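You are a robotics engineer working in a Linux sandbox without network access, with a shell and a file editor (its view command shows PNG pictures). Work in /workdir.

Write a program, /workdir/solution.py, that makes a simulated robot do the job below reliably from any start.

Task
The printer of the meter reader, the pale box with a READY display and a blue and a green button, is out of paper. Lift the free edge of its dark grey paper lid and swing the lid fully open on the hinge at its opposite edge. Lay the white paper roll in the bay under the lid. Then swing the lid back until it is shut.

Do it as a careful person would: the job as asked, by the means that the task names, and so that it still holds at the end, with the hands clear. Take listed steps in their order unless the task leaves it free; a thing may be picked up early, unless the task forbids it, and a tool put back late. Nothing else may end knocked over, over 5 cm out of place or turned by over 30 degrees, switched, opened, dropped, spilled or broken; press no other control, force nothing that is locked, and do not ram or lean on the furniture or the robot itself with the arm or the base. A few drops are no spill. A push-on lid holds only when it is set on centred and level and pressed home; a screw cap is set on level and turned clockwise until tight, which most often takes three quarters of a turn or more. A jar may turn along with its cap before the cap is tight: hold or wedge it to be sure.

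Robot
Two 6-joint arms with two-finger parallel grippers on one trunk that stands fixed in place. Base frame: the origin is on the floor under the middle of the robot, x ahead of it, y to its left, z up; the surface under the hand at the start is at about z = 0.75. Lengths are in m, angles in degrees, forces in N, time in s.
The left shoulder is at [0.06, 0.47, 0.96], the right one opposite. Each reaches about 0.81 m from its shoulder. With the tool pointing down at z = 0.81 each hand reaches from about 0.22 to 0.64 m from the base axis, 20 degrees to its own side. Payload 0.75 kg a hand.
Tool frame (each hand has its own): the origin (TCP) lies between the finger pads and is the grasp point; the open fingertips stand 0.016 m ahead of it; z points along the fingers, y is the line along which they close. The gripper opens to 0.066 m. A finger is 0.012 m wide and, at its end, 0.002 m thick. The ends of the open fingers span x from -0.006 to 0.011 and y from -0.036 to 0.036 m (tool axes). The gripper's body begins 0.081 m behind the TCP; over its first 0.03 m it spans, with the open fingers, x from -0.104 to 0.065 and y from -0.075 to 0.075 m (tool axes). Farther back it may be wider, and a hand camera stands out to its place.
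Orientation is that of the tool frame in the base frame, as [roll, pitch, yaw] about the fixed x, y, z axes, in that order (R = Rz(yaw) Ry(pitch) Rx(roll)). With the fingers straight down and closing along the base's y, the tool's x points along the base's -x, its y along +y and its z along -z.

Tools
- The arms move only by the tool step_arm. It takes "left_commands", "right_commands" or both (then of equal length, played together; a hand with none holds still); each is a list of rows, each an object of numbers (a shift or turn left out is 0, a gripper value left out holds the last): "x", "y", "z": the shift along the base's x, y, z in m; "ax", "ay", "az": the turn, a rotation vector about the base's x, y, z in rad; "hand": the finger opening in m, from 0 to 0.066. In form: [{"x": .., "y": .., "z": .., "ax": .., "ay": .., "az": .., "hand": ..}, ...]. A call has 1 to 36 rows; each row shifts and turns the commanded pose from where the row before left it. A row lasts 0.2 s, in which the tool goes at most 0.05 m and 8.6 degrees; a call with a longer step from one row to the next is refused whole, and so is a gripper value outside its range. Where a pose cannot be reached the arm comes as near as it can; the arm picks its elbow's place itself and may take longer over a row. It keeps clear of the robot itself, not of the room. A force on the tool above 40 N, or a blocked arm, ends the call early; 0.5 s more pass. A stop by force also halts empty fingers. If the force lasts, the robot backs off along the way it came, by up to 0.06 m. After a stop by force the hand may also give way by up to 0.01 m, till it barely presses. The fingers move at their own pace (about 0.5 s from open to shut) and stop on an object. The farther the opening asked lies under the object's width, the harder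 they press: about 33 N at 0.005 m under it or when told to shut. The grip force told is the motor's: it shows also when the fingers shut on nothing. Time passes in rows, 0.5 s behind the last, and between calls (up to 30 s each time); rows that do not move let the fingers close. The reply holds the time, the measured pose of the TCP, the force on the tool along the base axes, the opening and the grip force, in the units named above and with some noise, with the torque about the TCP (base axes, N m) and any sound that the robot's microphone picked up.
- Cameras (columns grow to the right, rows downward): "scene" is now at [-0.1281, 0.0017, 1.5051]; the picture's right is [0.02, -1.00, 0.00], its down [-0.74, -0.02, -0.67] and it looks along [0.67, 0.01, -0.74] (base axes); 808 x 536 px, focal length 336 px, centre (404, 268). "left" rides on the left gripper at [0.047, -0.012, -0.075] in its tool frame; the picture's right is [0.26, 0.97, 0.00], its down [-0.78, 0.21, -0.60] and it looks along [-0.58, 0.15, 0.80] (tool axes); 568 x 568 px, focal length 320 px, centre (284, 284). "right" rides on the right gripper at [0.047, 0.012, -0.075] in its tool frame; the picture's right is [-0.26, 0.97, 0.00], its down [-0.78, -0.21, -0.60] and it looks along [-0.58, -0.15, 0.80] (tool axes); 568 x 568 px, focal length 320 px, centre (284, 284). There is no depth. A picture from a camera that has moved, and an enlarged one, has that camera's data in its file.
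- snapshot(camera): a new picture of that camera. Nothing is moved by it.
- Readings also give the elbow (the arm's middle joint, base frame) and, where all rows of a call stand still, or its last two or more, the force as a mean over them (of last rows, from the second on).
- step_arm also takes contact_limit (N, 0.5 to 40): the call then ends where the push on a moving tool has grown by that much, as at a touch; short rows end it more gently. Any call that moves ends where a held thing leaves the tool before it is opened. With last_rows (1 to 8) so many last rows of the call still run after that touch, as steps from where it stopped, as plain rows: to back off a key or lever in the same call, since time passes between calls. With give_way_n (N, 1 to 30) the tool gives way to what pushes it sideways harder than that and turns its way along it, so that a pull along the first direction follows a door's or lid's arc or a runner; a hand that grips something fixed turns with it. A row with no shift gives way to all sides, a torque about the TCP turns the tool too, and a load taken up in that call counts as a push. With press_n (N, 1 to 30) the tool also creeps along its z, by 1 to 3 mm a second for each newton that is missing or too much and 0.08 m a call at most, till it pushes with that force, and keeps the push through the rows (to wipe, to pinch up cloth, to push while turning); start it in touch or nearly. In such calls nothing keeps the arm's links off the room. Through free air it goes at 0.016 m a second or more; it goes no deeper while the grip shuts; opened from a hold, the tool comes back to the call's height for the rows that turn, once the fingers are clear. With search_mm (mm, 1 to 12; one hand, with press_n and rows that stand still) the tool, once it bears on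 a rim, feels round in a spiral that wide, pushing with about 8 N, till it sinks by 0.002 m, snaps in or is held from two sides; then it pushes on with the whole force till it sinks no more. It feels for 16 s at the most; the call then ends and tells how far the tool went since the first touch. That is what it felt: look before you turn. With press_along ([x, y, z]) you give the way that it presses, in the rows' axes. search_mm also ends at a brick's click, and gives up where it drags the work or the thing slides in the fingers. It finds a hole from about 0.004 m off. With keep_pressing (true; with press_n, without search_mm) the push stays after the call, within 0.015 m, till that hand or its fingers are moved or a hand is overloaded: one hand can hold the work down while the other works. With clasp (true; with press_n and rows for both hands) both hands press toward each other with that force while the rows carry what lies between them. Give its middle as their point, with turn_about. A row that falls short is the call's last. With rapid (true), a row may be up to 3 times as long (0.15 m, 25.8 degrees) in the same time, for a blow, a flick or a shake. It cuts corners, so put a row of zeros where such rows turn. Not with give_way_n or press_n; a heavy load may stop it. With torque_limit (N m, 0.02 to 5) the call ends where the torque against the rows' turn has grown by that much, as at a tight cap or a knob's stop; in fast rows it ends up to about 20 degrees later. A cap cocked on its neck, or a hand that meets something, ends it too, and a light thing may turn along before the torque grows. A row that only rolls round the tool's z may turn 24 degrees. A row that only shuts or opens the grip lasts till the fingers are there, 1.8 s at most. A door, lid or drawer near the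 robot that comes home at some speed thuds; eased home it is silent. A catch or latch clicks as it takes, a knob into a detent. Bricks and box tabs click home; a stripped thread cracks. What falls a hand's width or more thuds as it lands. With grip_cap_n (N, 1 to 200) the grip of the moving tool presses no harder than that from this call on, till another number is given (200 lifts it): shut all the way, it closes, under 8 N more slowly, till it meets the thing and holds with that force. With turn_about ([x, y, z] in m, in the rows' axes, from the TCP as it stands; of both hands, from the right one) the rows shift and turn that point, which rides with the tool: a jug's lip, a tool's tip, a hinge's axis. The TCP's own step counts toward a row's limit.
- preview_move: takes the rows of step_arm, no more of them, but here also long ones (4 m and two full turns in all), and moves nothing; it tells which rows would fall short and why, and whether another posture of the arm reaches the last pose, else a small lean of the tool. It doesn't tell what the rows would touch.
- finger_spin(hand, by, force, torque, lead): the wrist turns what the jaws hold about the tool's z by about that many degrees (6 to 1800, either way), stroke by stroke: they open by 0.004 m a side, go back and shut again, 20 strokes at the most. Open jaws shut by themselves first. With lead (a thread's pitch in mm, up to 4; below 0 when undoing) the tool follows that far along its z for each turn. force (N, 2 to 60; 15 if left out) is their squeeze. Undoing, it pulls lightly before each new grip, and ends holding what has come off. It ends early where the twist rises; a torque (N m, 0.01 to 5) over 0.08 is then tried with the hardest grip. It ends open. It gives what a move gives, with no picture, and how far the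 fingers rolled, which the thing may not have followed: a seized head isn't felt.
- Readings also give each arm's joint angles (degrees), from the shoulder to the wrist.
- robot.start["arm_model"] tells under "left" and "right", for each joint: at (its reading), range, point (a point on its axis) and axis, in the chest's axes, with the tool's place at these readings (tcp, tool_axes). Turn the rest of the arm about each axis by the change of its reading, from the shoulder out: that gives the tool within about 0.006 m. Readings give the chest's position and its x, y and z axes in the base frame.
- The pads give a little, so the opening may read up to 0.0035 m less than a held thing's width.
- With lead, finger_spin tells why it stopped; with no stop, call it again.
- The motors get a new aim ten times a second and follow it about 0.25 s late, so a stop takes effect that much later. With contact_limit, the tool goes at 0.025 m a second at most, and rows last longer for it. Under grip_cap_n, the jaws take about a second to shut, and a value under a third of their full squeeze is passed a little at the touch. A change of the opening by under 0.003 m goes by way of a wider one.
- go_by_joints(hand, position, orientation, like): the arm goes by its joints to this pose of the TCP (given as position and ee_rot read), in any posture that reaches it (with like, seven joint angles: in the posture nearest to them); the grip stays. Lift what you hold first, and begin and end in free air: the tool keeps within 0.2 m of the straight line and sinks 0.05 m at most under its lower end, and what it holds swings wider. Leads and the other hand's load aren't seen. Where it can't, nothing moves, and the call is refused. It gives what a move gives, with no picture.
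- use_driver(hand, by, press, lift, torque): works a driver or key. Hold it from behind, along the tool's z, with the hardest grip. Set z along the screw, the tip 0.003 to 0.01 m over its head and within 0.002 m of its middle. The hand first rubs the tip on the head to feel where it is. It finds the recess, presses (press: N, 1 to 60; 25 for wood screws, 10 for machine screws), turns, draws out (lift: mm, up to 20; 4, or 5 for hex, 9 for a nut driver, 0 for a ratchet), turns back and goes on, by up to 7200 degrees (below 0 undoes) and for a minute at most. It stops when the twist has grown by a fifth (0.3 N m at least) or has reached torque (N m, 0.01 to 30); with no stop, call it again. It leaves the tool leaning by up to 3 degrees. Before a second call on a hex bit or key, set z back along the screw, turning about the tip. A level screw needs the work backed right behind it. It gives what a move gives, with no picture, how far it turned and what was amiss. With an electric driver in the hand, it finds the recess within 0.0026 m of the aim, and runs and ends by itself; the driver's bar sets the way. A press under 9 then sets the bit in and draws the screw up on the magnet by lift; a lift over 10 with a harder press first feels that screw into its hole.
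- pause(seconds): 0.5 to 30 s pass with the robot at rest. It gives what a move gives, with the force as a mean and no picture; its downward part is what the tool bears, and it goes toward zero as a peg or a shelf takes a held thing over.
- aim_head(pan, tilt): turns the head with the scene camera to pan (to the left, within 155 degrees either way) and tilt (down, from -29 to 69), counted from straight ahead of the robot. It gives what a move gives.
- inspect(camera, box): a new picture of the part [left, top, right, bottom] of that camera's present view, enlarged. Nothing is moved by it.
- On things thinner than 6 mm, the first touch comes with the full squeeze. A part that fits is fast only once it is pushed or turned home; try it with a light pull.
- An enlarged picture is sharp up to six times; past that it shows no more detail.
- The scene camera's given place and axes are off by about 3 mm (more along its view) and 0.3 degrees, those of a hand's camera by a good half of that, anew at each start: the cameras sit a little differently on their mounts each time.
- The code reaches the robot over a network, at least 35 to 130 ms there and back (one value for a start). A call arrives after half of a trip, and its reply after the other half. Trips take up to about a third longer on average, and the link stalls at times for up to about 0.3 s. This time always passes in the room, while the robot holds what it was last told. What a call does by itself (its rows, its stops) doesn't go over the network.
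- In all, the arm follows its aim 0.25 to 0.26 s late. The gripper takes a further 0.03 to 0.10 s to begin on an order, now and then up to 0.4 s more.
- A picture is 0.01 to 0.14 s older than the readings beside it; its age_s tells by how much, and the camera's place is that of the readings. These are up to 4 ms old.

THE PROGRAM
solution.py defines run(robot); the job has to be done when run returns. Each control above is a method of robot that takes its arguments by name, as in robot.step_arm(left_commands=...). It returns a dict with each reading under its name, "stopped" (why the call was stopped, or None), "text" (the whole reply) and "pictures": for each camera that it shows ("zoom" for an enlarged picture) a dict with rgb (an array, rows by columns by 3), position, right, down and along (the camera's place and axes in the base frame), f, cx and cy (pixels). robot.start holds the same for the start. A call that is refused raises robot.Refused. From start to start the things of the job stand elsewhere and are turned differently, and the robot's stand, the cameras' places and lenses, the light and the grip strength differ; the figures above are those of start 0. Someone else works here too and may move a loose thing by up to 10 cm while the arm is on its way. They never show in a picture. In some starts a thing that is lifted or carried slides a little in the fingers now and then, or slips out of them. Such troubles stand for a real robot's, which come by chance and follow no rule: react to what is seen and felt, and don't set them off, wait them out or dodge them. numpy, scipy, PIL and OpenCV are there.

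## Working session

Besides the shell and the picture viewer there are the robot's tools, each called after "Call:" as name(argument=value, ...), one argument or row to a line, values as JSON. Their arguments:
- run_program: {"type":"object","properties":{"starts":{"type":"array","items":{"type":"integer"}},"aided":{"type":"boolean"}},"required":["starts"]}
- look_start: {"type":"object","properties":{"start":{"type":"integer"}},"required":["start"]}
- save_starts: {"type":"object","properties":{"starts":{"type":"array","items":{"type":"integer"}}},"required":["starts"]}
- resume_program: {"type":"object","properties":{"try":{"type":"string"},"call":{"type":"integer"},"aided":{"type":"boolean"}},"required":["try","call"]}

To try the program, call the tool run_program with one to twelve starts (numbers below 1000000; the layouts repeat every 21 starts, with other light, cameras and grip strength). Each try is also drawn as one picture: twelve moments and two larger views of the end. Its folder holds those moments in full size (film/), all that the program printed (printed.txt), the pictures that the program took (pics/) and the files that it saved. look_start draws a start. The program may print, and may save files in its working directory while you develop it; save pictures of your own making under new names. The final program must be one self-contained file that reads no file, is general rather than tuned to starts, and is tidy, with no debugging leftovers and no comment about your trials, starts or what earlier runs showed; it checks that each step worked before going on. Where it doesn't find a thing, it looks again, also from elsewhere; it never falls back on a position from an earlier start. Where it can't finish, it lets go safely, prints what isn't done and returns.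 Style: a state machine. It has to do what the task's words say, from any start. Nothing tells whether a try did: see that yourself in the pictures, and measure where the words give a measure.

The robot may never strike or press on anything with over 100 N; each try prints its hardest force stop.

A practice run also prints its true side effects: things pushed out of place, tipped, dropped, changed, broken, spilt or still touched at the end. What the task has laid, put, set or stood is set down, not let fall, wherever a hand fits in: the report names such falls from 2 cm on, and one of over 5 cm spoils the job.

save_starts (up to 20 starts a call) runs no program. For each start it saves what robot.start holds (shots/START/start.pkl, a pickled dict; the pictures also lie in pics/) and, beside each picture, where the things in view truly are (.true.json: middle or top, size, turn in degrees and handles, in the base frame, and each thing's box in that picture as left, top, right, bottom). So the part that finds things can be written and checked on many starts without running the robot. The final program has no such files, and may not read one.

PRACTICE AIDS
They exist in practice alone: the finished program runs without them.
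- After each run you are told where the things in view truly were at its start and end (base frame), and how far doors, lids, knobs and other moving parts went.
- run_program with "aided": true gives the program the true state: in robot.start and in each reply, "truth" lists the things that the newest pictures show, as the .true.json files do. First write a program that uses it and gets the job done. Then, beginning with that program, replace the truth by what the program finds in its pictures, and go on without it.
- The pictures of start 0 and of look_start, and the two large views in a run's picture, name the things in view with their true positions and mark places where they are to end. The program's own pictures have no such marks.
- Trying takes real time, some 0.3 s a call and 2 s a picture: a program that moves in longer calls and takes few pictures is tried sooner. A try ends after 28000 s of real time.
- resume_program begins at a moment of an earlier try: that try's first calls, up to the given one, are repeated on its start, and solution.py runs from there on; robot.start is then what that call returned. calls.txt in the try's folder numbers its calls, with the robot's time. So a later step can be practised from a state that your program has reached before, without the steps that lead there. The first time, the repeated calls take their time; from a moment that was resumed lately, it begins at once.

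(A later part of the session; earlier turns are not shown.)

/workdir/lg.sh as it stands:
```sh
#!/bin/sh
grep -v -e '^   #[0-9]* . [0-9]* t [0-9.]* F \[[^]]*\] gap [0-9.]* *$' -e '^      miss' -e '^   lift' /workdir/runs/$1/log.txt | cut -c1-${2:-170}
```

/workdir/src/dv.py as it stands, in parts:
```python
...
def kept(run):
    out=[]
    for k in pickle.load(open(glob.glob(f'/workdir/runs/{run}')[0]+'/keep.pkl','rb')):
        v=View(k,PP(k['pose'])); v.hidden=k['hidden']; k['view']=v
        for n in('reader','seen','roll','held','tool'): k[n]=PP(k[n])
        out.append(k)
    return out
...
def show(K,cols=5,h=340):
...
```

```bash
cd /workdir; ./lg.sh 014_start13 150 | grep -v "^cand"; for n in 1 2 8 17 19; do echo == $n; ./lg.sh 014_start$n 130 | grep -e "^roll \[-*[0-9][0-9]" -e "^roll \[.* -*[0-9][0-9]\." -e between -e "^lay" -e "^tab" -e heard -e "^top" -e "^down" | tr '\n' ';' | sed 's/array//g; s/  */ /g'; echo; done
```

```text
   TRUE paper lid [0.392, 0.484, 0.836] -0.0 
   TRUE printer paper roll [0.219, 0.18, 0.771] 130.0 0
   TRUE meter reader [0.288, 0.542, 0.791] -45.0 0
STATE park
STATE find_reader
STATE calibrate
sight 204 1.0 0.757 [ 3.45 10.78  0.38]
sight 201 0.944 13.846 [-0.86  2.23 -3.65]
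sight 201 0.944 5.262 [ 1.89  2.03 -4.49]
sight 248 0.95 9.329 [-1.98  1.65  0.19]
sight 152 1.0 1.27 [-0.18  0.12  0.23]
sight 213 0.918 6.025 [ 0.06  0.91 -0.44]
cal [-0.05 -0.23  0.35  2.33 -1.49 -1.9   0.63  0.02 -0.08 -0.2  -0.  ] [0.4  0.5  0.77] [-2.89  1.03  3.93 -3.03  1.21  4.5  -2.54  0.7   2.74 -2.73 
STATE open_lid
hook [-55.59   3.8   39.81]
   TRUE paper lid [0.394, 0.485, 0.849] 16.1 
   #21 l 26 t 42.3 F [-12.7, -9.3, 3.0] gap 0.002 stopped in row 8 (left hand): the force on the tool passed its limit at 56 N (the readings are from 
INTERRUPTED stopped in row 8 (left hand): the force on the tool passed its limit at 56 N (the readings are from after the stop); the commanded pose is
STATE recover
STATE open_lid
hook [-49.92   1.87  42.16]
   TRUE paper lid [0.429, 0.521, 0.886] 92.8 
   TRUE paper lid [0.437, 0.528, 0.884] 105.0 
top [-80.55  -0.93  -3.6 ]
tab 109.8 0.832
STATE find_roll
STATE approach_roll
roll [ 7.95 13.58 -5.71] 0.836
STATE pick_roll
roll [0.28 0.54 0.2 ] -0.018
between (68, 1.0, array([-7.32,  2.05, 21.78]), array([ 0.  ,  1.  , -0.01])) 0.066
   TRUE printer paper roll [0.218, 0.181, 0.798] 130.0 1
between (46, 0.84, array([-7.15,  0.87, 21.14]), array([ 0.01,  1.  , -0.02])) 0.057
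STATE lay_roll
   TRUE printer paper roll [0.273, 0.366, 0.87] -41.0 27
   TRUE printer paper roll [0.272, 0.373, 0.857] -44.0 27
   #47 l 5 t 86.2 F [-0.1, 3.1, 4.0] gap 0.057  ["left hand out of reach, approached as far as the arm can: row 3 (row 3: the arm would meet the robot
sight 89 0.957 4.134 [ 0.43  0.27 -0.02]
   TRUE printer paper roll [0.338, 0.408, 0.892] -36.0 22
   TRUE printer paper roll [0.387, 0.459, 0.875] -37.0 23
between (51, 0.89, array([-7.2 ,  0.79, 21.1 ]), array([ 0.  ,  1.  , -0.01])) 0.057
   TRUE printer paper roll [0.393, 0.459, 0.88] -38.0 22
   TRUE printer paper roll [0.385, 0.459, 0.867] -38.0 18
   TRUE printer paper roll [0.383, 0.459, 0.862] -39.0 15
   TRUE printer paper roll [0.394, 0.459, 0.867] -39.0 14
   TRUE printer paper roll [0.391, 0.46, 0.864] -39.0 14
   TRUE printer paper roll [0.395, 0.453, 0.851] -40.0 51
mid [-16.98 -24.67  63.44]
   TRUE printer paper roll [0.399, 0.463, 0.85] -38.0 112
lay [-15.77 -24.8   40.26] [ 2.   -0.79 25.54] [ -0.92   6.9  130.08   3.83  31.17 123.74]
   TRUE printer paper roll [0.394, 0.467, 0.838] -36.0 109
   TRUE printer paper roll [0.393, 0.473, 0.896] -59.0 77
STATE check_bay
in bay None
STATE find_roll
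   TRUE printer paper roll [0.31, 0.446, 1.1] 92.0 92
STATE approach_roll
   TRUE printer paper roll [0.487, 0.573, 0.871] 123.0 76
STATE find_roll
   TRUE paper lid [0.425, 0.516, 0.886] 85.8 
   TRUE printer paper roll [0.302, 0.451, 1.113] 90.0 89
STATE approach_roll
   TRUE printer paper roll [0.48, 0.589, 0.88] 126.0 77
== 1
top [-79.74 -0.58 -2.02];tab 104.6 0.96;roll [ -3.67 -11.44 4.67] -0.285;roll [-87.68 15.98 7.32] -13.822;between (59, 0.87, ([-8.81, 2.6 , 21.5 ]), ([-0., 1., -0.])) 0.066;between (49, 0.91, ([-9.24, 0.46, 20.86]), ([ 0.01, 1. , -0. ])) 0.057;between (51, 0.96, ([-9.28, 0.39, 20.87]), ([0., 1., 0.])) 0.057;lay [ 3.42 -2.93 40.51] [ 2. -0.39 35.23] [-45.45 61. 44.21 48.22 47.61 111.96]; #70 l 29 t 133.4 F [-14.5, 9.9, 5.1] gap 0.0 ['heard: thud'];down [-28.63 10.03 62.77];tab 0.0 0.774;
== 2
top [-79.88 -0.56 -2.62];tab 105.0 0.997;between (53, 0.8, ([-7.71, 1.93, 15.16]), ([ 0., 1., -0.])) 0.066;between (29, 0.56, ([-4.51, 2.02, 10.18]), ([ 0.05, 1. , -0.04])) 0.057;between (49, 1.0, ([-10.83, 0.27, 16.66]), ([ 0.01, 1. , -0. ])) 0.057;lay [ 1.26 -0.64 36.3 ] [ 2. -0.27 36.89] [-44.37 60.92 45. 45.92 47.13 110.19]; #65 l 31 t 132.0 F [-11.7, 8.0, 7.5] gap 0.0 ['heard: thud'];down [-27.75 13.85 62.25];tab 0.0 0.765;
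== 8
top [-79.54 0.15 -2.3 ];tab 104.8 0.739;between (56, 0.81, ([-11.15, 0.85, 20.14]), ([ 0. , -1. , 0.01])) 0.066;between (41, 0.8, ([-12.42, 0.76, 19.99]), ([-0. , -1. , 0.01])) 0.057;between (52, 1.0, ([-12.35, 0.66, 19.83]), ([-0.01, -1. , 0.01])) 0.057;lay [ 0.52 -2.06 33.91] [ 2. -0.66 32.92] [-43.13 58.98 47.18 38.96 44.88 114. ]; #64 l 31 t 130.2 F [-15.5, 10.0, 5.1] gap 0.0 ['heard: thud'];down [-27.52 12.05 62.81];tab -0.4 0.715;
== 17
top [-79.8 0.2 -2.3];tab 106.6 0.824;roll [-3.53 2.65 13.13] -0.685;between (57, 0.88, ([-7.9 , 0.47, 20.46]), ([ 0.02, 0.99, -0.1 ])) 0.066;between (55, 0.98, ([-8.06, 1.56, 19.77]), ([ 0.02, 0.99, -0.1 ])) 0.057;between (51, 0.91, ([-8.06, 1.57, 19.86]), ([ 0.02, 0.99, -0.1 ])) 0.057;lay [ 1.8 -1.78 39.46] [ 2. -1.57 36.81] [-45.7 59.88 46.71 48.86 45.57 105.9 ]; #80 l 31 t 149.9 F [-8.6, 4.4, 7.1] gap 0.0 ['heard: thud'];down [-26.92 11.57 62.4 ];tab 0.2 0.8;
== 19
top [-80.01 -0.51 -1.97];tab 103.8 0.992;roll [ -0.09 -11.49 -8.24] -1.022;roll [-8.48 61.69 2.02] 10.93;between (67, 0.94, ([-9.71, -0.52, 24.16]), ([-0. , -1. , -0.01])) 0.066;between (48, 0.84, ([-9.87, 0.43, 24.18]), ([-0. , -1. , -0.01])) 0.057;between (57, 1.0, ([-9.66, 0.36, 24.11]), ([ 0. , -1. , -0.01])) 0.057;lay [ 1.2 -0.3 25.71] [ 2. -0.36 25.08] [-34.77 55.25 49.24 24.43 55.45 136.14]; #69 l 23 t 139.4 F [-13.8, 6.6, 5.7] gap 0.0 ['heard: thud'];down [-26.8 14.55 62.61];tab 0.2 0.768;
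```

```bash
cd /workdir/src; python3 -c "
from dv import *
K=kept('014_start13'); show(K[:20],6,270)"
```

```text
(no output)
```

View /workdir/pics/a.png

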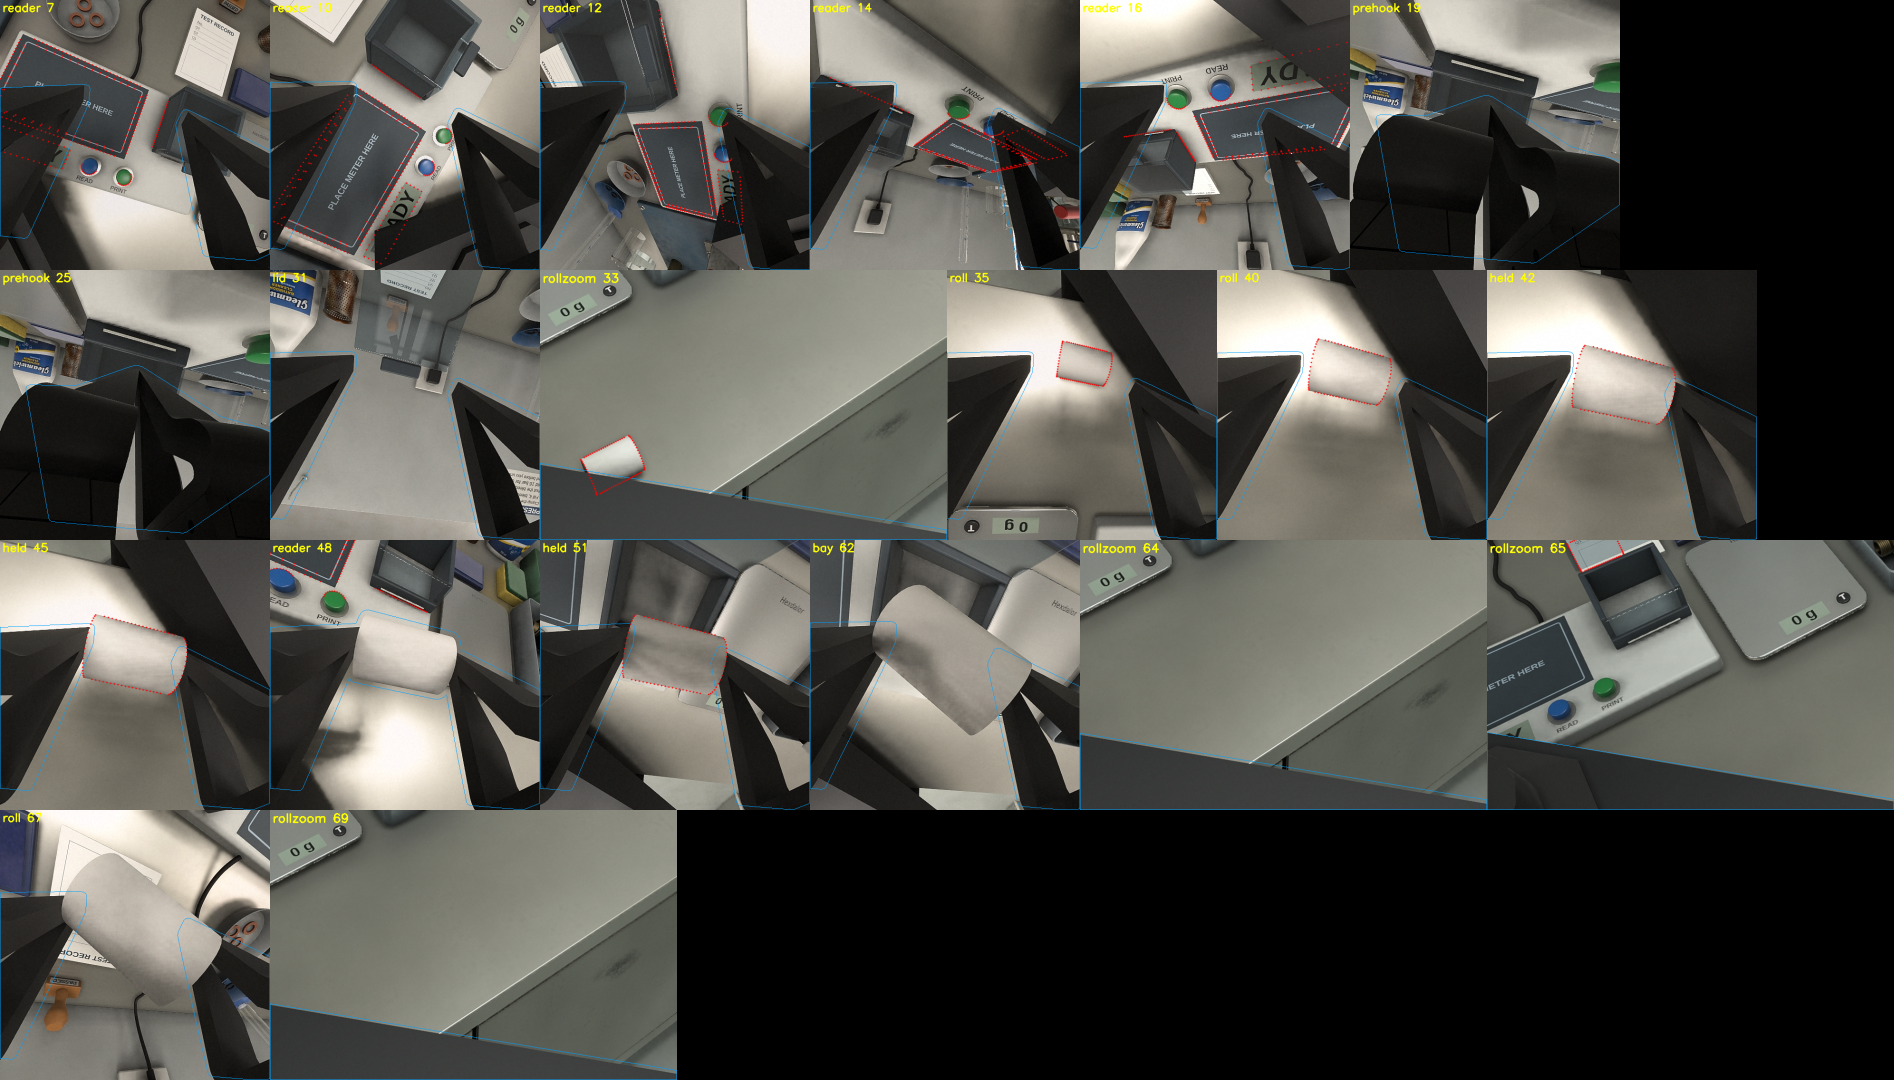

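```bash
cd /workdir/src && wc -l *.py && cat build.sh && cat p1_geometry.py
```

```text
    32 dv.py
  1129 lib.py
   365 old_p4.py
   222 p1_geometry.py
   282 p2_vision.py
   179 p3_arm.py
   446 p4_job.py
    41 p5_dev.py
    23 t1.py
    23 t2.py
    10 t3.py
    19 t4.py
     6 t5.py
    10 t6.py
    17 t7.py
    15 x1.py
    21 x2.py
    25 x3.py
  2865 total
cd /workdir/src; cat p1_geometry.py p2_vision.py p3_arm.py p4_job.py > lib.py; cat lib.py p5_dev.py > ../solution.py
"""Load the paper roll into the printer of the meter reader.

A state machine finds the reader, calibrates the arm on it, opens the lid, lays
the roll in the bay parallel to the hinge and shuts the lid. Every step is
checked in a picture before the next one begins. Lengths are in m, angles in
degrees, rotation vectors in rad.
"""
from collections import Counter, namedtuple
from itertools import product

import cv2
import numpy as np
from scipy.ndimage import gaussian_filter1d, map_coordinates
from scipy.optimize import least_squares
from scipy.spatial.transform import Rotation

X, Y, Z = np.eye(3)


# ------------------------------------------------------------------ geometry

def turn(vector):
    return Rotation.from_rotvec(vector).as_matrix()


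def turn_vector(matrix):
    return Rotation.from_matrix(matrix).as_rotvec()


def rot_x(angle):
    c, s = np.cos(np.radians(angle)), np.sin(np.radians(angle))
    return np.array([[1, 0, 0], [0, c, -s], [0, s, c]])


def rot_y(angle):
    c, s = np.cos(np.radians(angle)), np.sin(np.radians(angle))
    return np.array([[c, 0, s], [0, 1, 0], [-s, 0, c]])


def rot_z(angle):
    c, s = np.cos(np.radians(angle)), np.sin(np.radians(angle))
    return np.array([[c, -s, 0], [s, c, 0], [0, 0, 1]])


def unit(v):
    return v / (np.linalg.norm(v, axis=-1, keepdims=True) + 1e-12)


def bearing(v):
    return np.degrees(np.arctan2(v[1], v[0]))


def corners(low, high):
    return np.array(np.meshgrid(*zip(low, high))).reshape(3, -1).T


def grid(middle, reach, step):
    """Points on a level grid within reach of the middle along x and y."""
    x, y = np.meshgrid(*[np.arange(-reach, reach + step / 2, step)] * 2)
    return middle + np.c_[x.ravel(), y.ravel(), np.zeros(x.size)]


def pointing(heading, tilt, roll=0):
    """Axes of a tool that leans by tilt from straight down toward heading."""
    return rot_z(heading) @ rot_y(180 - tilt) @ rot_z(roll)


class Pose:
    """A frame: its origin p and its axes, the columns of R."""

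    def __init__(self, p=(0, 0, 0), R=np.eye(3)):
        self.p, self.R = np.array(p, float), R

    def __call__(self, points):
        return np.asarray(points) @ self.R.T + self.p

    def __matmul__(self, other):
        return Pose(self(other.p), self.R @ other.R)

    def inverse(self):
        return Pose(-self.p @ self.R, self.R.T)

    def shifted(self, by):
        return Pose(self.p + by, self.R)

    def nudged(self, x, pivot):
        """Shifted by x[:3] and turned by x[3:] about the pivot."""
        R = turn(x[3:])
        return Pose(pivot + R @ (self.p - pivot) + x[:3], R @ self.R)

    def steps_to(self, other, length, angle):
        """Evenly spaced poses on the straight way to another one."""
        shift, spin = other.p - self.p, turn_vector(other.R @ self.R.T)
        n = int(np.ceil(max(np.linalg.norm(shift) / length,
                            np.linalg.norm(spin) / angle, 1e-6)))
        return [Pose(self.p + shift * k / n, turn(spin * k / n) @ self.R)
                for k in range(1, n + 1)]


# -------------------------------------------------------------------- shapes
# The reader's frame lies in the middle of the bay's floor: x points to the
# hinge, y along it toward the buttons, z up. The roll's x is its axis.

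TABLE_Z = 0.75
BODY = (-0.122, -0.050, -0.030), (0.052, 0.280, 0.0)
KEYS = (-0.106, 0.063, 0.0), (-0.082, 0.137, 0.013)
HOUSING = (-0.0449, -0.0463, 0.0), (0.047, 0.0463, 0.052)
BAY = (-0.040, -0.040, 0.0), (0.040, 0.040, 0.052)
PAD = -0.0704, 0.0440, 0.0823, 0.2716
PAD_LINE = -0.0633, 0.0369, 0.0902, 0.2635
DISPLAY = -0.1111, -0.0811, 0.1580, 0.2678
BUTTONS = np.array([[-0.094, 0.075, 0.0104], [-0.094, 0.125, 0.0104]])  # green, blue
BUTTON_RADIUS = 0.0108
HINGE = np.array([0.047, 0.0, 0.055])
PLATE = (-0.094, -0.047, -0.003), (0.0, 0.047, 0.003)  # in the lid's frame
TAB = (-0.1063, -0.0194, -0.0026), (-0.094, 0.0194, 0.0011)
LID_OPEN = 105
ROLL_LENGTH, ROLL_RADIUS, CORE_RADIUS = 0.057, 0.021, 0.006
DECK = (0.0, -0.7, 0.8), (0.176, 0.7, 0.835)  # the robot's own, in the base frame

WIDE = 0.066
TIP = np.array([0.003, 0.0, 0.016])
KNUCKLE = np.array([-0.0127, 0.0, -0.008])  # from here back, the fingers don't fit into the bay
FINGER = np.array([  # sections: z, least x, greatest x, thickness
    [0.0163, -0.0017, 0.008, 0.0015], [-0.038, -0.013, 0.021, 0.0215],
    [-0.055, -0.016, 0.032, 0.022], [-0.081, -0.016, 0.032, 0.022]])
HAND = [((-0.030, -0.075, -0.111), (0.035, 0.075, -0.081)),  # rail
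        ((-0.104, -0.025, -0.111), (0.065, 0.025, -0.081)),  # bracket
        ((0.035, -0.028, -0.095), (0.065, 0.028, -0.060))]   # camera


def lid_frame(angle):
    return Pose(HINGE, rot_y(angle))


def finger_points(gap, side, count=12):
    """Points along the four long edges of a finger, in the tool's frame."""
    z = np.linspace(FINGER[0, 0], FINGER[-1, 0], count)
    low, high, thick = (np.interp(-z, -FINGER[:, 0], FINGER[:, k]) for k in (1, 2, 3))
    return np.vstack([np.c_[x, side * (gap / 2 + t), z]
                      for x in (low, high) for t in (0 * thick, thick)])


def hand_points(gap):
    return np.vstack([finger_points(gap, 1), finger_points(gap, -1)]
                     + [corners(*box) for box in HAND])


def roll_points():
    a = np.linspace(0, 2 * np.pi, 24, endpoint=False)
    return np.vstack([np.c_[0 * a + x, ROLL_RADIUS * np.cos(a), ROLL_RADIUS * np.sin(a)]
                      for x in (-ROLL_LENGTH / 2, 0, ROLL_LENGTH / 2)])


def box_distance(points, box):
    """How far the nearest point is from the box; below zero inside it."""
    out = np.maximum(np.array(box[0]) - points, points - np.array(box[1]))
    return (np.linalg.norm(np.maximum(out, 0), axis=1) + np.minimum(out.max(1), 0)).min()


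# An edge model has a row for each sample: place, direction, brighter side.

def line_edge(a, b, count, bright):
    a, b = np.array(a, float), np.array(b, float)
    places = a + (b - a) * np.linspace(0.08, 0.92, count)[:, None]
    return np.c_[places, np.tile(np.r_[unit(b - a), bright], (count, 1))]


def patch_edges(x0, x1, y0, y1, counts, sign=1):
    z = 0.0005
    return [line_edge((x0, y0, z), (x0, y1, z), counts[0], -sign * X),
            line_edge((x1, y0, z), (x1, y1, z), counts[0], sign * X),
            line_edge((x0, y0, z), (x1, y0, z), counts[1], -sign * Y),
            line_edge((x0, y1, z), (x1, y1, z), counts[1], sign * Y)]


def reader_edges(eye):
    edges = patch_edges(*PAD, (30, 22)) + patch_edges(*DISPLAY, (14, 5))
    for sign in (1, -1):
        outline = PAD_LINE + sign * 0.00114 * np.array([1, -1, 1, -1])
        edges += patch_edges(*outline, (14, 10), sign)
    (front, right, _), (back, left, _) = HOUSING
    if eye[0] < -0.06:
        edges.append(line_edge((front, right, 0), (front, left, 0), 24, -X))
    if eye[1] > 0.06:
        edges.append(line_edge((front, left, 0), (back, left, 0), 24, Y))
    for centre in BUTTONS:
        for angle in bearing(centre - eye) + np.linspace(-80, 80, 13):
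            out = rot_z(angle) @ X
            edges.append(np.r_[centre + BUTTON_RADIUS * out, np.cross(Z, out), out])
    return np.vstack(edges)


def roll_edges(eye):
    facing = np.arctan2(eye[2], eye[1])
    half = np.arccos(ROLL_RADIUS / max(np.hypot(eye[1], eye[2]), 1.1 * ROLL_RADIUS))
    end = ROLL_LENGTH / 2 * X
    edges = []
    for side in (-1, 1):
        out = turn((facing + side * half) * X) @ Y
        edges.append(line_edge(ROLL_RADIUS * out - end, ROLL_RADIUS * out + end, 20, -out))
        for angle in facing + np.linspace(-0.85, 0.85, 18) * half:
            out = turn(angle * X) @ Y
            edges.append(np.r_[side * end + ROLL_RADIUS * out, np.cross(X, out), -side * X])
        if unit(eye - side * end)[0] * side > 0.25:
            for angle in np.linspace(0, 2 * np.pi, 12, endpoint=False):
                out = turn(angle * X) @ Y
                edges.append(np.r_[side * end + CORE_RADIUS * out, np.cross(X, out), out])
    return np.vstack(edges)


def open_finger_edges():
    edges = []
    for side in (-1, 1):
        y = side * WIDE / 2
        edges += [line_edge((0.008, y, 0.0163), (-0.0017, y, 0.0163), 8, Z),
                  line_edge((-0.0017, y, 0.0163), (-0.010, y, -0.025), 16, -X),
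                  line_edge((0.0081, side * 0.0345, 0.0163), (0.0175, side * 0.049, -0.025),
                            16, X)]
    return np.vstack(edges)
```

```bash
cd /workdir/src && cat p2_vision.py
```

```text
# -------------------------------------------------------------------- vision

Fit = namedtuple("Fit", "x pose covariance count share")
Sight = namedtuple("Sight", "joints pose covariance")
PIVOT = 0.09 * Z  # where the fingers are, in a hand camera's frame


def camera_pose(picture):
    return Pose(picture["position"], np.c_[picture["right"], picture["down"], picture["along"]])


class View:
    """A picture, the pose of its camera and the pixels that are not to be used."""

    def __init__(self, picture, pose=None):
        self.rgb = np.asarray(picture["rgb"])
        self.pose = pose or camera_pose(picture)
        self.f, self.centre = picture["f"], np.array([picture["cx"], picture["cy"]])
        self.size = np.array(self.rgb.shape[1::-1])
        self.colour = cv2.GaussianBlur(self.rgb.astype("f4"), (0, 0), 0.7)
        self.light = np.log(self.colour.mean(2) + 8)
        self.hidden = np.zeros(self.light.shape, "u1")

    def pixels(self, local):
        """Pixels of points given in the camera's frame."""
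        return self.centre + self.f * local[..., :2] / np.maximum(local[..., 2:], 0.005)

    def project(self, points):
        return self.pixels(self.pose.inverse()(points))

    def hit(self, pixel, z):
        ray = self.pose.R @ np.r_[(pixel - self.centre) / self.f, 1]
        return self.pose.p + ray * (z - self.pose.p[2]) / ray[2]

    def hide(self, points, margin=6):
        outline = cv2.convexHull(self.project(points).astype("i4"))
        cv2.fillPoly(self.hidden, [outline], 1)
        cv2.polylines(self.hidden, [outline], True, 1, 2 * margin)

    def shows(self, pixels):
        column, row = np.moveaxis(np.clip(pixels, 0, self.size - 1).astype(int), -1, 0)
        inside = ((pixels > 3) & (pixels < self.size - 3)).all(-1)
        return inside & (self.hidden[row, column] == 0)


def sample(image, pixels):
    return map_coordinates(image, np.moveaxis(pixels[..., ::-1] - 0.5, -1, 0),
                           order=1, mode="nearest")


def fit_edges(view, edges, place, sigma, reach, signed=True):
    """Fit an edge model to the picture; None if too little of it is in view.

    place(x) is the model's pose in the camera's frame. Its parameters x lie
    about zero by sigma, and the edges within reach pixels of where they are.
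    Unless signed, any change of colour counts, whichever side is the brighter.
    """
    sigma = np.array(sigma)
    prior = 0.25 * np.eye(len(sigma))
    u = np.zeros(len(sigma))

    def pixels(at, toward=0):
        return view.pixels(place(at * sigma)(edges[:, :3] + 1e-4 * toward))

    for stage, span in enumerate((int(reach), 4, 3)):
        here = pixels(u)
        along = unit(pixels(u, edges[:, 3:6]) - here)
        across = along[:, ::-1] * [1, -1]
        across *= np.sign(((pixels(u, edges[:, 6:]) - here) * across).sum(1))[:, None]
        seen = view.shows(here)
        if seen.sum() < 20:
            return None
        slope = np.stack([((pixels(u + 0.01 * e) - here) * across).sum(1)[seen] * 100
                          for e in np.eye(len(u))], 1)
        offsets = np.arange(-span - 1, span + 1.01, 0.5)
        probes = here[seen, None] + offsets[:, None] * across[seen, None]
        probes = np.array([probes + k * along[seen, None] for k in (-1.5, 0, 1.5)])
        profile = np.array([sample(view.colour[..., k], probes).mean(0)
                            for k in range(1 if signed else 3)])
        rise, offsets = profile[..., 2:] - profile[..., :-2], offsets[1:-1]
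        rise = rise[0] if signed else np.sqrt((rise ** 2).mean(0))
        if stage == 0:
            u = coarse_search(rise, slope, span)
            continue
        found, strong = nearest_rise(rise, offsets, span)
        step = 0 * u
        for scale in (1.5, 1, 0.7, 0.5, 0.5):
            weighted = slope.T * strong / (1 + ((slope @ step - found) / scale) ** 2)
            information = weighted @ slope + prior
            step = np.linalg.solve(information, weighted @ found - prior @ u)
        u = u + step
    good = strong & (np.abs(slope @ step - found) < 1)
    covariance = 0.25 * np.linalg.inv(information) * np.outer(sigma, sigma)
    return Fit(u * sigma, place(u * sigma), covariance, good.sum(), good.mean())


def coarse_search(rise, slope, span):
    """The parameters that put the most samples on a rise, by a population search."""
    random = np.random.default_rng(0)
    response = np.tanh(np.maximum(rise, 0) / 8)
    rows = np.arange(len(rise))
    trials = random.normal(size=(1500, slope.shape[1]))
    for blur in np.geomspace(max(span / 2, 2), 1.2, 10):
        smooth = gaussian_filter1d(response, blur, axis=1, mode="constant")
        columns = np.clip(np.rint(2 * (trials @ slope.T + span)), 0, rise.shape[1] - 1)
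        score = smooth[rows, columns.astype(int)].sum(1) - 0.3 * (trials ** 2).sum(1)
        best = trials[np.argsort(-score)[:60]]
        a, b, c = best[random.integers(60, size=(3, 900))]
        trials = np.vstack([best, a + 0.6 * (b - c)])
    return trials[0]


def nearest_rise(rise, offsets, span):
    """For each profile, where its steepest rise near the middle is, and if it is clear."""
    rows = np.arange(len(rise))
    k = (rise * np.exp(-2 * (offsets / span) ** 2))[:, 1:-1].argmax(1) + 1
    for _ in range(2):
        uphill = np.argmax([rise[rows, k + d] for d in (-1, 0, 1)], 0) - 1
        k = np.clip(k + uphill, 1, len(offsets) - 2)
    a, b, c = (rise[rows, k + d] for d in (-1, 0, 1))
    fraction = np.clip(0.5 * (a - c) / np.minimum(a - 2 * b + c, -1e-6), -1, 1)
    return offsets[k] + 0.5 * fraction, b > 3


def button_pairs(view, z):
    """Pixels of a green and a blue spot that match the buttons, and the pose they imply."""
    red, green, blue = np.moveaxis(np.log(cv2.GaussianBlur(view.rgb.astype("f4"), (0, 0), 0.8)
                                          + 12), 2, 0)
    spots = []
    for mask in (green - np.maximum(red, blue) > 0.2,
                 (blue - red > 0.5) & (blue - green > 0.13) & (blue > 4)):
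        _, _, stats, middles = cv2.connectedComponentsWithStats(mask.astype("u1"))
        spots.append([])
        for area, pixel in zip(stats[1:, cv2.CC_STAT_AREA], middles[1:] + 0.5):
            point = view.hit(pixel, z + BUTTONS[0, 2])
            depth = view.pose.inverse()(point)[2]
            if depth > 0 and 0.3 < area / np.pi * (depth / view.f / BUTTON_RADIUS) ** 2 < 3:
                spots[-1].append((pixel, point))
    spacing = np.linalg.norm(BUTTONS[1] - BUTTONS[0])
    for green_pixel, a in spots[0]:
        for blue_pixel, b in spots[1]:
            if 0.7 < np.linalg.norm(b - a) / spacing < 1.4:
                R = rot_z(bearing(b - a) - 90)
                yield np.array([green_pixel, blue_pixel]), Pose((a + b) / 2 - R @ BUTTONS.mean(0), R)


def fit_standing_reader(view, guess):
    """The reader's pose in an enlarged scene picture, or None."""
    to_camera = view.pose.inverse()
    for shift, spin, reach in ((0.003, 0.05, 36), (0.001, 0.01, 8)):
        fit = fit_edges(
            view, reader_edges(guess.inverse()(view.pose.p)),
            lambda x: to_camera @ guess.nudged(x, guess(BUTTONS[1])),
            [shift, shift, 0.003, 0.005, 0.005, spin], reach)
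        if fit is None:
            return None
        guess = view.pose @ fit.pose
    return guess if fit.share > 0.4 else None


def fit_near_reader(view, expected):
    """The best fit of the reader in a hand camera's picture, or None."""
    to_camera = view.pose.inverse()
    guesses = [to_camera @ expected]
    for pixels, pose in button_pairs(view, expected.p[2]):
        def misfit(x):
            place = to_camera.nudged(x[:6], PIVOT) @ expected.nudged(
                np.r_[x[6:8], 0, 0, 0, x[8]], expected(BUTTONS[0]))
            return np.r_[(view.pixels(place(BUTTONS - 0.003 * Z)) - pixels).ravel() / 1.5,
                         x[:3] / 0.005, x[3:6] / 0.05, x[6:8] / 0.01, x[8] / 0.03]

        x = least_squares(misfit, np.zeros(9), x_scale=0.01).x
        guesses += [to_camera @ pose, to_camera.nudged(x[:6], PIVOT) @ expected.nudged(
            np.r_[x[6:8], 0, 0, 0, x[8]], expected(BUTTONS[0]))]
    fits = []
    for guess in guesses:
        for shift, spin, reach in ((0.005, 0.02, 24), (0.003, 0.015, 5)):
            fit = fit_edges(view, reader_edges(guess.inverse().p),
                            lambda x: guess.nudged(x, PIVOT), [shift] * 3 + [spin] * 3, reach)
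            if fit is None:
                break
            guess = fit.pose
        if fit and fit.share > 0.6 and fit.count > 60:
            fits.append(fit)
    return max(fits, key=lambda fit: fit.count * fit.share ** 2, default=None)


def lid_angle(view, reader):
    """The angle at which the outline of the lid's dark tab shows; None if it doesn't."""
    angles = np.arange(-4, LID_OPEN + 5, 0.2)
    scores = []
    for angle in angles:
        pixels = view.project((reader @ lid_frame(angle))(corners(*TAB)))
        a = cv2.convexHull(pixels.astype("f4"))[:, 0]
        side = np.roll(a, -1, 0) - a
        out = unit(side[:, ::-1] * [1, -1])
        out *= np.sign(((a - a.mean(0)) * out).sum(1))[:, None]
        on = a + side * np.linspace(0.1, 0.9, 12)[:, None, None]
        step = sample(view.light, on + 2 * out) - sample(view.light, on - 2 * out)
        scores.append(np.average((np.tanh(step / 0.2) * view.shows(on)).mean(0),
                                 weights=np.linalg.norm(side, axis=1) + 1e-9))
    scores = gaussian_filter1d(scores, 2)
    note('tab', angles[scores.argmax()], scores.max())
    return angles[scores.argmax()] if scores.max() > 0.55 else None


def edge_maps(view, reach):
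    """For each of 12 directions, how clear an edge that runs so lies within reach pixels."""
    sharp = view.colour - cv2.GaussianBlur(view.colour, (0, 0), 3)
    gx, gy = (cv2.Sobel(sharp, -1, dx, 1 - dx, scale=1 / 8) for dx in (1, 0))
    square, diagonal = (cv2.GaussianBlur(a.mean(2), (0, 0), 1.5)
                        for a in (gy * gy - gx * gx, -2 * gx * gy))
    disc = cv2.getStructuringElement(cv2.MORPH_ELLIPSE, (2 * reach + 1,) * 2)
    strength = np.tanh(np.hypot(square, diagonal) / 1.5) * (view.hidden == 0)
    phase = np.arctan2(diagonal, square)
    return np.array([cv2.dilate(strength * np.clip(2 * np.cos(phase - a) - 1, 0, 1), disc)
                     for a in np.arange(12, dtype="f4") * np.pi / 6]), strength


def roll_candidates(view, centres, count):
    """Poses of a lying roll at these centres that look most like it, with their scores.

    It has an outline all round, and its barrel is pale and plain.
    """
    local = view.pose.inverse()(centres)
    pixels = view.pixels(local)
    inside = (local[:, 2] > 0.06) & ((pixels > 0) & (pixels < view.size)).all(1)
    centres = centres[inside]
    if not len(centres):
        return []
    maps, strength = edge_maps(view, int(0.003 * view.f / np.median(local[inside, 2])))
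    spread, half = np.linspace(-0.85, 0.85, 7), ROLL_LENGTH / 2
    arc = ROLL_RADIUS * np.c_[np.sin(1.5 * spread), np.cos(1.5 * spread)]
    lines = [np.c_[half * spread, side * ROLL_RADIUS + 0 * spread, 0 * spread] for side in (-1, 1)]
    lines += [np.c_[side * half + 0 * spread, arc] for side in (-1, 1)]
    lines += [np.c_[0.8 * half * spread, np.tile(0.9 * point, (7, 1))] for point in arc[[2, 3, 4]]]
    yaws = np.arange(0, 180, 12)
    scores = []
    for yaw in yaws:
        axis = rot_z(yaw) @ X
        across = unit(np.cross(view.pose.p - centres, axis))
        axes = np.stack([0 * across + axis, across, np.cross(axis, across)], 1)
        pixels = view.project(centres[:, None, None] + np.array(lines) @ axes[:, None])
        shown = view.shows(pixels)
        column, row = np.moveaxis(np.clip(pixels, 0, view.size - 1).astype(int), -1, 0)
        run = np.gradient(pixels[:, :4], axis=2)
        direction = np.rint(np.arctan2(run[..., 1], run[..., 0]) * 12 / np.pi).astype(int) % 12
        outline = np.where(shown[:, :4], maps[direction, row[:, :4], column[:, :4]], 0.45).mean(2)
        pale = np.clip((view.colour[row[:, 4:], column[:, 4:]].min(-1) - 70) / 70, 0, 1)
        plain = pale * (1 - 0.6 * strength[row[:, 4:], column[:, 4:]])
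        barrel = np.where(shown[:, 4:], plain, 0.6).mean((1, 2))
        scores.append((0.7 * outline.mean(1) + 0.3 * outline.min(1)) * barrel)
    scores, found = np.array(scores), []
    for _ in range(count):
        i, k = np.unravel_index(scores.argmax(), scores.shape)
        found.append((scores[i, k], Pose(centres[k], rot_z(yaws[i]))))
        scores[:, np.linalg.norm(centres - centres[k], axis=1) < 0.02] = 0
    return found


def fit_roll(view, guess, sigma):
    """The pose of the roll near a guess, which is off by sigma along and about its axes."""
    to_camera = view.pose.inverse()
    for scale in (1, 0.5):
        reach = 4 + 2.5 * scale * max(sigma[:2]) * view.f / to_camera(guess.p)[2]
        fit = fit_edges(view, roll_edges(guess.inverse()(view.pose.p)),
                        lambda x: to_camera @ guess @ Pose(x[:3], turn(np.r_[0, x[3:]])),
                        scale * np.array(sigma), reach, signed=False)
        if fit is None:
            return None
        guess = view.pose @ fit.pose
    return fit._replace(pose=guess)


def search_roll(view, centres):
    """The pose of the roll if it lies at one of these centres, else None."""
    for score, guess in roll_candidates(view, centres, 3):
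        fit = fit_roll(view, guess, [0.003, 0.003, 0.005, 0.01, 0.1]) if score > 0.4 else None
        note('cand', score, guess.p, fit and (int(fit.count), round(float(fit.share), 2)))
        if fit and fit.count >= 30 and fit.share > 0.65:
            return fit.pose
    return None
```

```bash
cd /workdir/src && cat p3_arm.py
```

```text
# ----------------------------------------------------------------------- arm

SHOULDERS = {"left": np.array([0.06, 0.47, 0.96]), "right": np.array([0.06, -0.47, 0.96])}
UPPER_ARM, FOREARM, WRIST, ELBOW_SKEW = 0.30594, 0.3, 0.2, 11.31
# The range that plans use: short of the stops, of a straight elbow and of a straight wrist.
LOWEST = np.array([-170, -100, 36, -170, 8, -172])
HIGHEST = np.array([170, 68, 170, 170, 122, 172])
PLAY = np.array([0.22, 1.25, 0.45, 0.1, 0.25, 0.1])  # how far friction holds each joint back
SAG = np.array([0, 0.3, 1.2, 0, -0.5, 0])  # how far the arm's weight takes it past its aim
STILL = 0.05  # a joint that turns less than this counts as resting
SLOW, EASY, BRISK = 0.006, 0.015, 0.035  # length of a row


class Interrupted(Exception):
    """A move could not be planned or was stopped on its way."""


def forward(joints):
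    """The tool's pose from the shoulder."""
    base, shoulder, elbow, twist, wrist, spin = joints
    upper = rot_z(base) @ rot_y(shoulder + ELBOW_SKEW)
    fore = rot_z(base) @ rot_y(shoulder + elbow)
    R = fore @ rot_z(twist) @ rot_y(wrist) @ rot_z(spin)
    return Pose(UPPER_ARM * upper[:, 2] + FOREARM * fore[:, 2] + WRIST * R[:, 2], R)


def backward(pose):
    """The joint angles for a tool's pose from the shoulder; out of reach, a straight arm."""
    w = pose.p - WRIST * pose.R[:, 2]
    d = np.clip(np.linalg.norm(w), 0.02, UPPER_ARM + FOREARM - 1e-9)
    bend = np.arccos((d * d - UPPER_ARM ** 2 - FOREARM ** 2) / (2 * UPPER_ARM * FOREARM))
    lift = np.arccos((d * d + UPPER_ARM ** 2 - FOREARM ** 2) / (2 * d * UPPER_ARM))
    shoulder = np.degrees(np.arctan2(np.hypot(w[0], w[1]), w[2]) - lift) - ELBOW_SKEW
    elbow = np.degrees(bend) + ELBOW_SKEW
    M = (rot_z(bearing(w)) @ rot_y(shoulder + elbow)).T @ pose.R
    return np.array([bearing(w), shoulder, elbow, bearing(M[:, 2]),
                     np.degrees(np.arccos(np.clip(M[2, 2], -1, 1))), bearing(M[2] * [-1, 1, 1])])


class Arm:
    """One arm: where it truly is, and moves that make up for its soft joints.

    errors holds what the readings don't tell: six joint offsets, the lean of the
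    robot's stand (two angles) and the turn of the hand camera on its mount.
    """

    def __init__(self, robot, side):
        self.robot, self.side = robot, side
        self.shoulder = Pose(SHOULDERS[side])
        self.errors = np.zeros(11)
        self.mount_shifts = []
        self.lead = np.array([-PLAY, PLAY]) - SAG  # of each joint's aim, turning down and up
        self.read(robot.start)
        self.aim = self.reading
        self.goal = self.joints
        self.mount = self.reading.inverse() @ camera_pose(robot.start["pictures"][side])

    def read(self, reply):
        R = Rotation.from_euler("xyz", reply[self.side + "_ee_rot"], degrees=True).as_matrix()
        self.reading = Pose(reply[self.side + "_position"], R)
        self.joints = backward(self.shoulder.inverse() @ self.reading)
        self.gap = reply[self.side + "_finger_gap"]

    def stand(self, errors):
        return self.shoulder @ Pose(R=turn(np.radians(np.r_[errors[6:8], 0])))

    def tool(self, joints=None, errors=None):
        """The tool's true pose at these readings."""
        joints = self.joints if joints is None else joints
        errors = self.errors if errors is None else errors
        return self.stand(errors) @ forward(joints + errors[:6])

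    def camera(self, joints, errors=None):
        errors = self.errors if errors is None else errors
        shift = np.median(self.mount_shifts or [np.zeros(3)], 0)
        mount = Pose(R=turn(np.radians(errors[8:]))) @ self.mount.shifted(shift)
        return self.tool(joints, errors) @ mount

    def solve(self, pose):
        """The readings at which the tool truly has this pose."""
        return backward(self.stand(self.errors).inverse() @ pose) - self.errors[:6]

    def room(self, poses):
        """How far all joints stay inside their range, in degrees, along these poses."""
        path = np.array([self.solve(pose) for pose in poses])
        if np.abs(np.diff(path, axis=0)).max(initial=0) > 150:
            return -180
        return np.minimum(path - LOWEST, HIGHEST - path).min()

    def look(self):
        """A view from the hand camera with the fingers hidden, and the joints' readings."""
        picture = self.robot.snapshot(camera=self.side)["pictures"][self.side]
        joints = backward(self.shoulder.inverse() @ camera_pose(picture) @ self.mount.inverse())
        view = View(picture)
        if self.gap > WIDE - 0.001 and len(self.mount_shifts) < 5:
            self.find_fingers(view)
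        view.pose = self.camera(joints)
        for side in (-1, 1):
            points = finger_points(self.gap, side)
            view.hide(self.tool(joints)(points[points[:, 2] > -0.04]), 8)
            view.hide(self.tool(joints)(points[(points[:, 2] < -0.03) & (points[:, 2] > -0.06)]), 8)
        return view, joints

    def find_fingers(self, view):
        """Measure where the camera sits on its mount from the open fingers' outline."""
        fit = fit_edges(view, open_finger_edges(), lambda x: self.mount.shifted(x).inverse(),
                        [0.002] * 3, 18)
        if fit and fit.share > 0.55:
            self.mount_shifts.append(fit.x)

    def send(self, rows, **options):
        for k in range(0, len(rows), 36):
            reply = self.robot.step_arm(**{self.side + "_commands": rows[k:k + 36]}, **options)
            self.read(reply)
            if reply["stopped"]:
                self.aim = self.reading
                raise Interrupted(reply["stopped"])

    def grip(self, gap):
        self.send([{"hand": gap}])

    def follow(self, path, pace, gap=None, touching=False):
        """Go through these joint readings, leading each moving joint by its friction."""
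        points = [self.joints]
        for target in path:
            a = points[-1]
            length = np.linalg.norm(forward(target).p - forward(a).p)
            n = int(np.ceil(max(length / pace, np.abs(target - a).max() / (250 * pace), 1e-6)))
            points += [a + (target - a) * k / n for k in range(1, n + 1)]
        aims, heading, passed = [], np.zeros(6), points[0]
        for k, point in enumerate(points[1:]):
            coming = points[min(k + 3, len(points) - 1)] - passed
            moving = np.abs(point - passed) > STILL
            resting = np.abs(coming) <= STILL
            heading = np.where(moving, np.sign(point - passed),
                               np.where(resting & (k + 4 < len(points)), 0, heading))
            passed = np.where(moving, point, passed)
            lead = self.lead.mean(0) + heading * (self.lead[1] - self.lead[0]) / 2
            aims += [point + lead] if aims else [points[0] + lead, point + lead]
        rows = []
        for joints in aims:
            for pose in self.aim.steps_to(self.shoulder @ forward(joints), 0.048, 0.145):
                change = np.r_[pose.p - self.aim.p, turn_vector(pose.R @ self.aim.R.T)]
                rows.append(dict(zip(("x", "y", "z", "ax", "ay", "az"), change.tolist())))
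                self.aim = pose
        if gap is not None:
            rows[0]["hand"] = gap
        self.goal = points[-1]
        self.send(rows)
        record(self, aims[-1], heading, points[0], touching)
        if not touching:
            self.learn(heading, np.linalg.norm(forward(points[0]).p - forward(self.goal).p))

    def learn(self, heading, distance):
        """Correct the leads by how far the joints fell short of the goal."""
        short = np.clip(self.goal - self.joints, -1.5, 1.5) * [1, 1, 1, 0.6, 0.9, 0.6]
        carry_over = min(1, distance / 0.15)
        self.lead += short * np.where([heading < 0, heading > 0], 1, carry_over) * (heading != 0)
        half = np.clip((self.lead[1] - self.lead[0]) / 2, 0, 1.6 * PLAY + 0.2)
        self.lead = self.lead.mean(0) + [-half, half]

    def move(self, poses, pace=EASY, **options):
        """Take the tool along straight lines through these poses."""
        way = [self.tool()]
        for pose in poses:
            way += way[-1].steps_to(pose, pace, 4 * pace)
        if self.room(way) < -4:
            raise Interrupted("the way is out of the arm's range")
        self.follow([self.solve(pose) for pose in way[1:]], pace, **options)

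    def miss(self):
        return np.linalg.norm(forward(self.joints).p - forward(self.goal).p)

    def settle(self, within=0.0015):
        for _ in range(4):
            if self.miss() > within:
                self.follow([self.goal], EASY)
```

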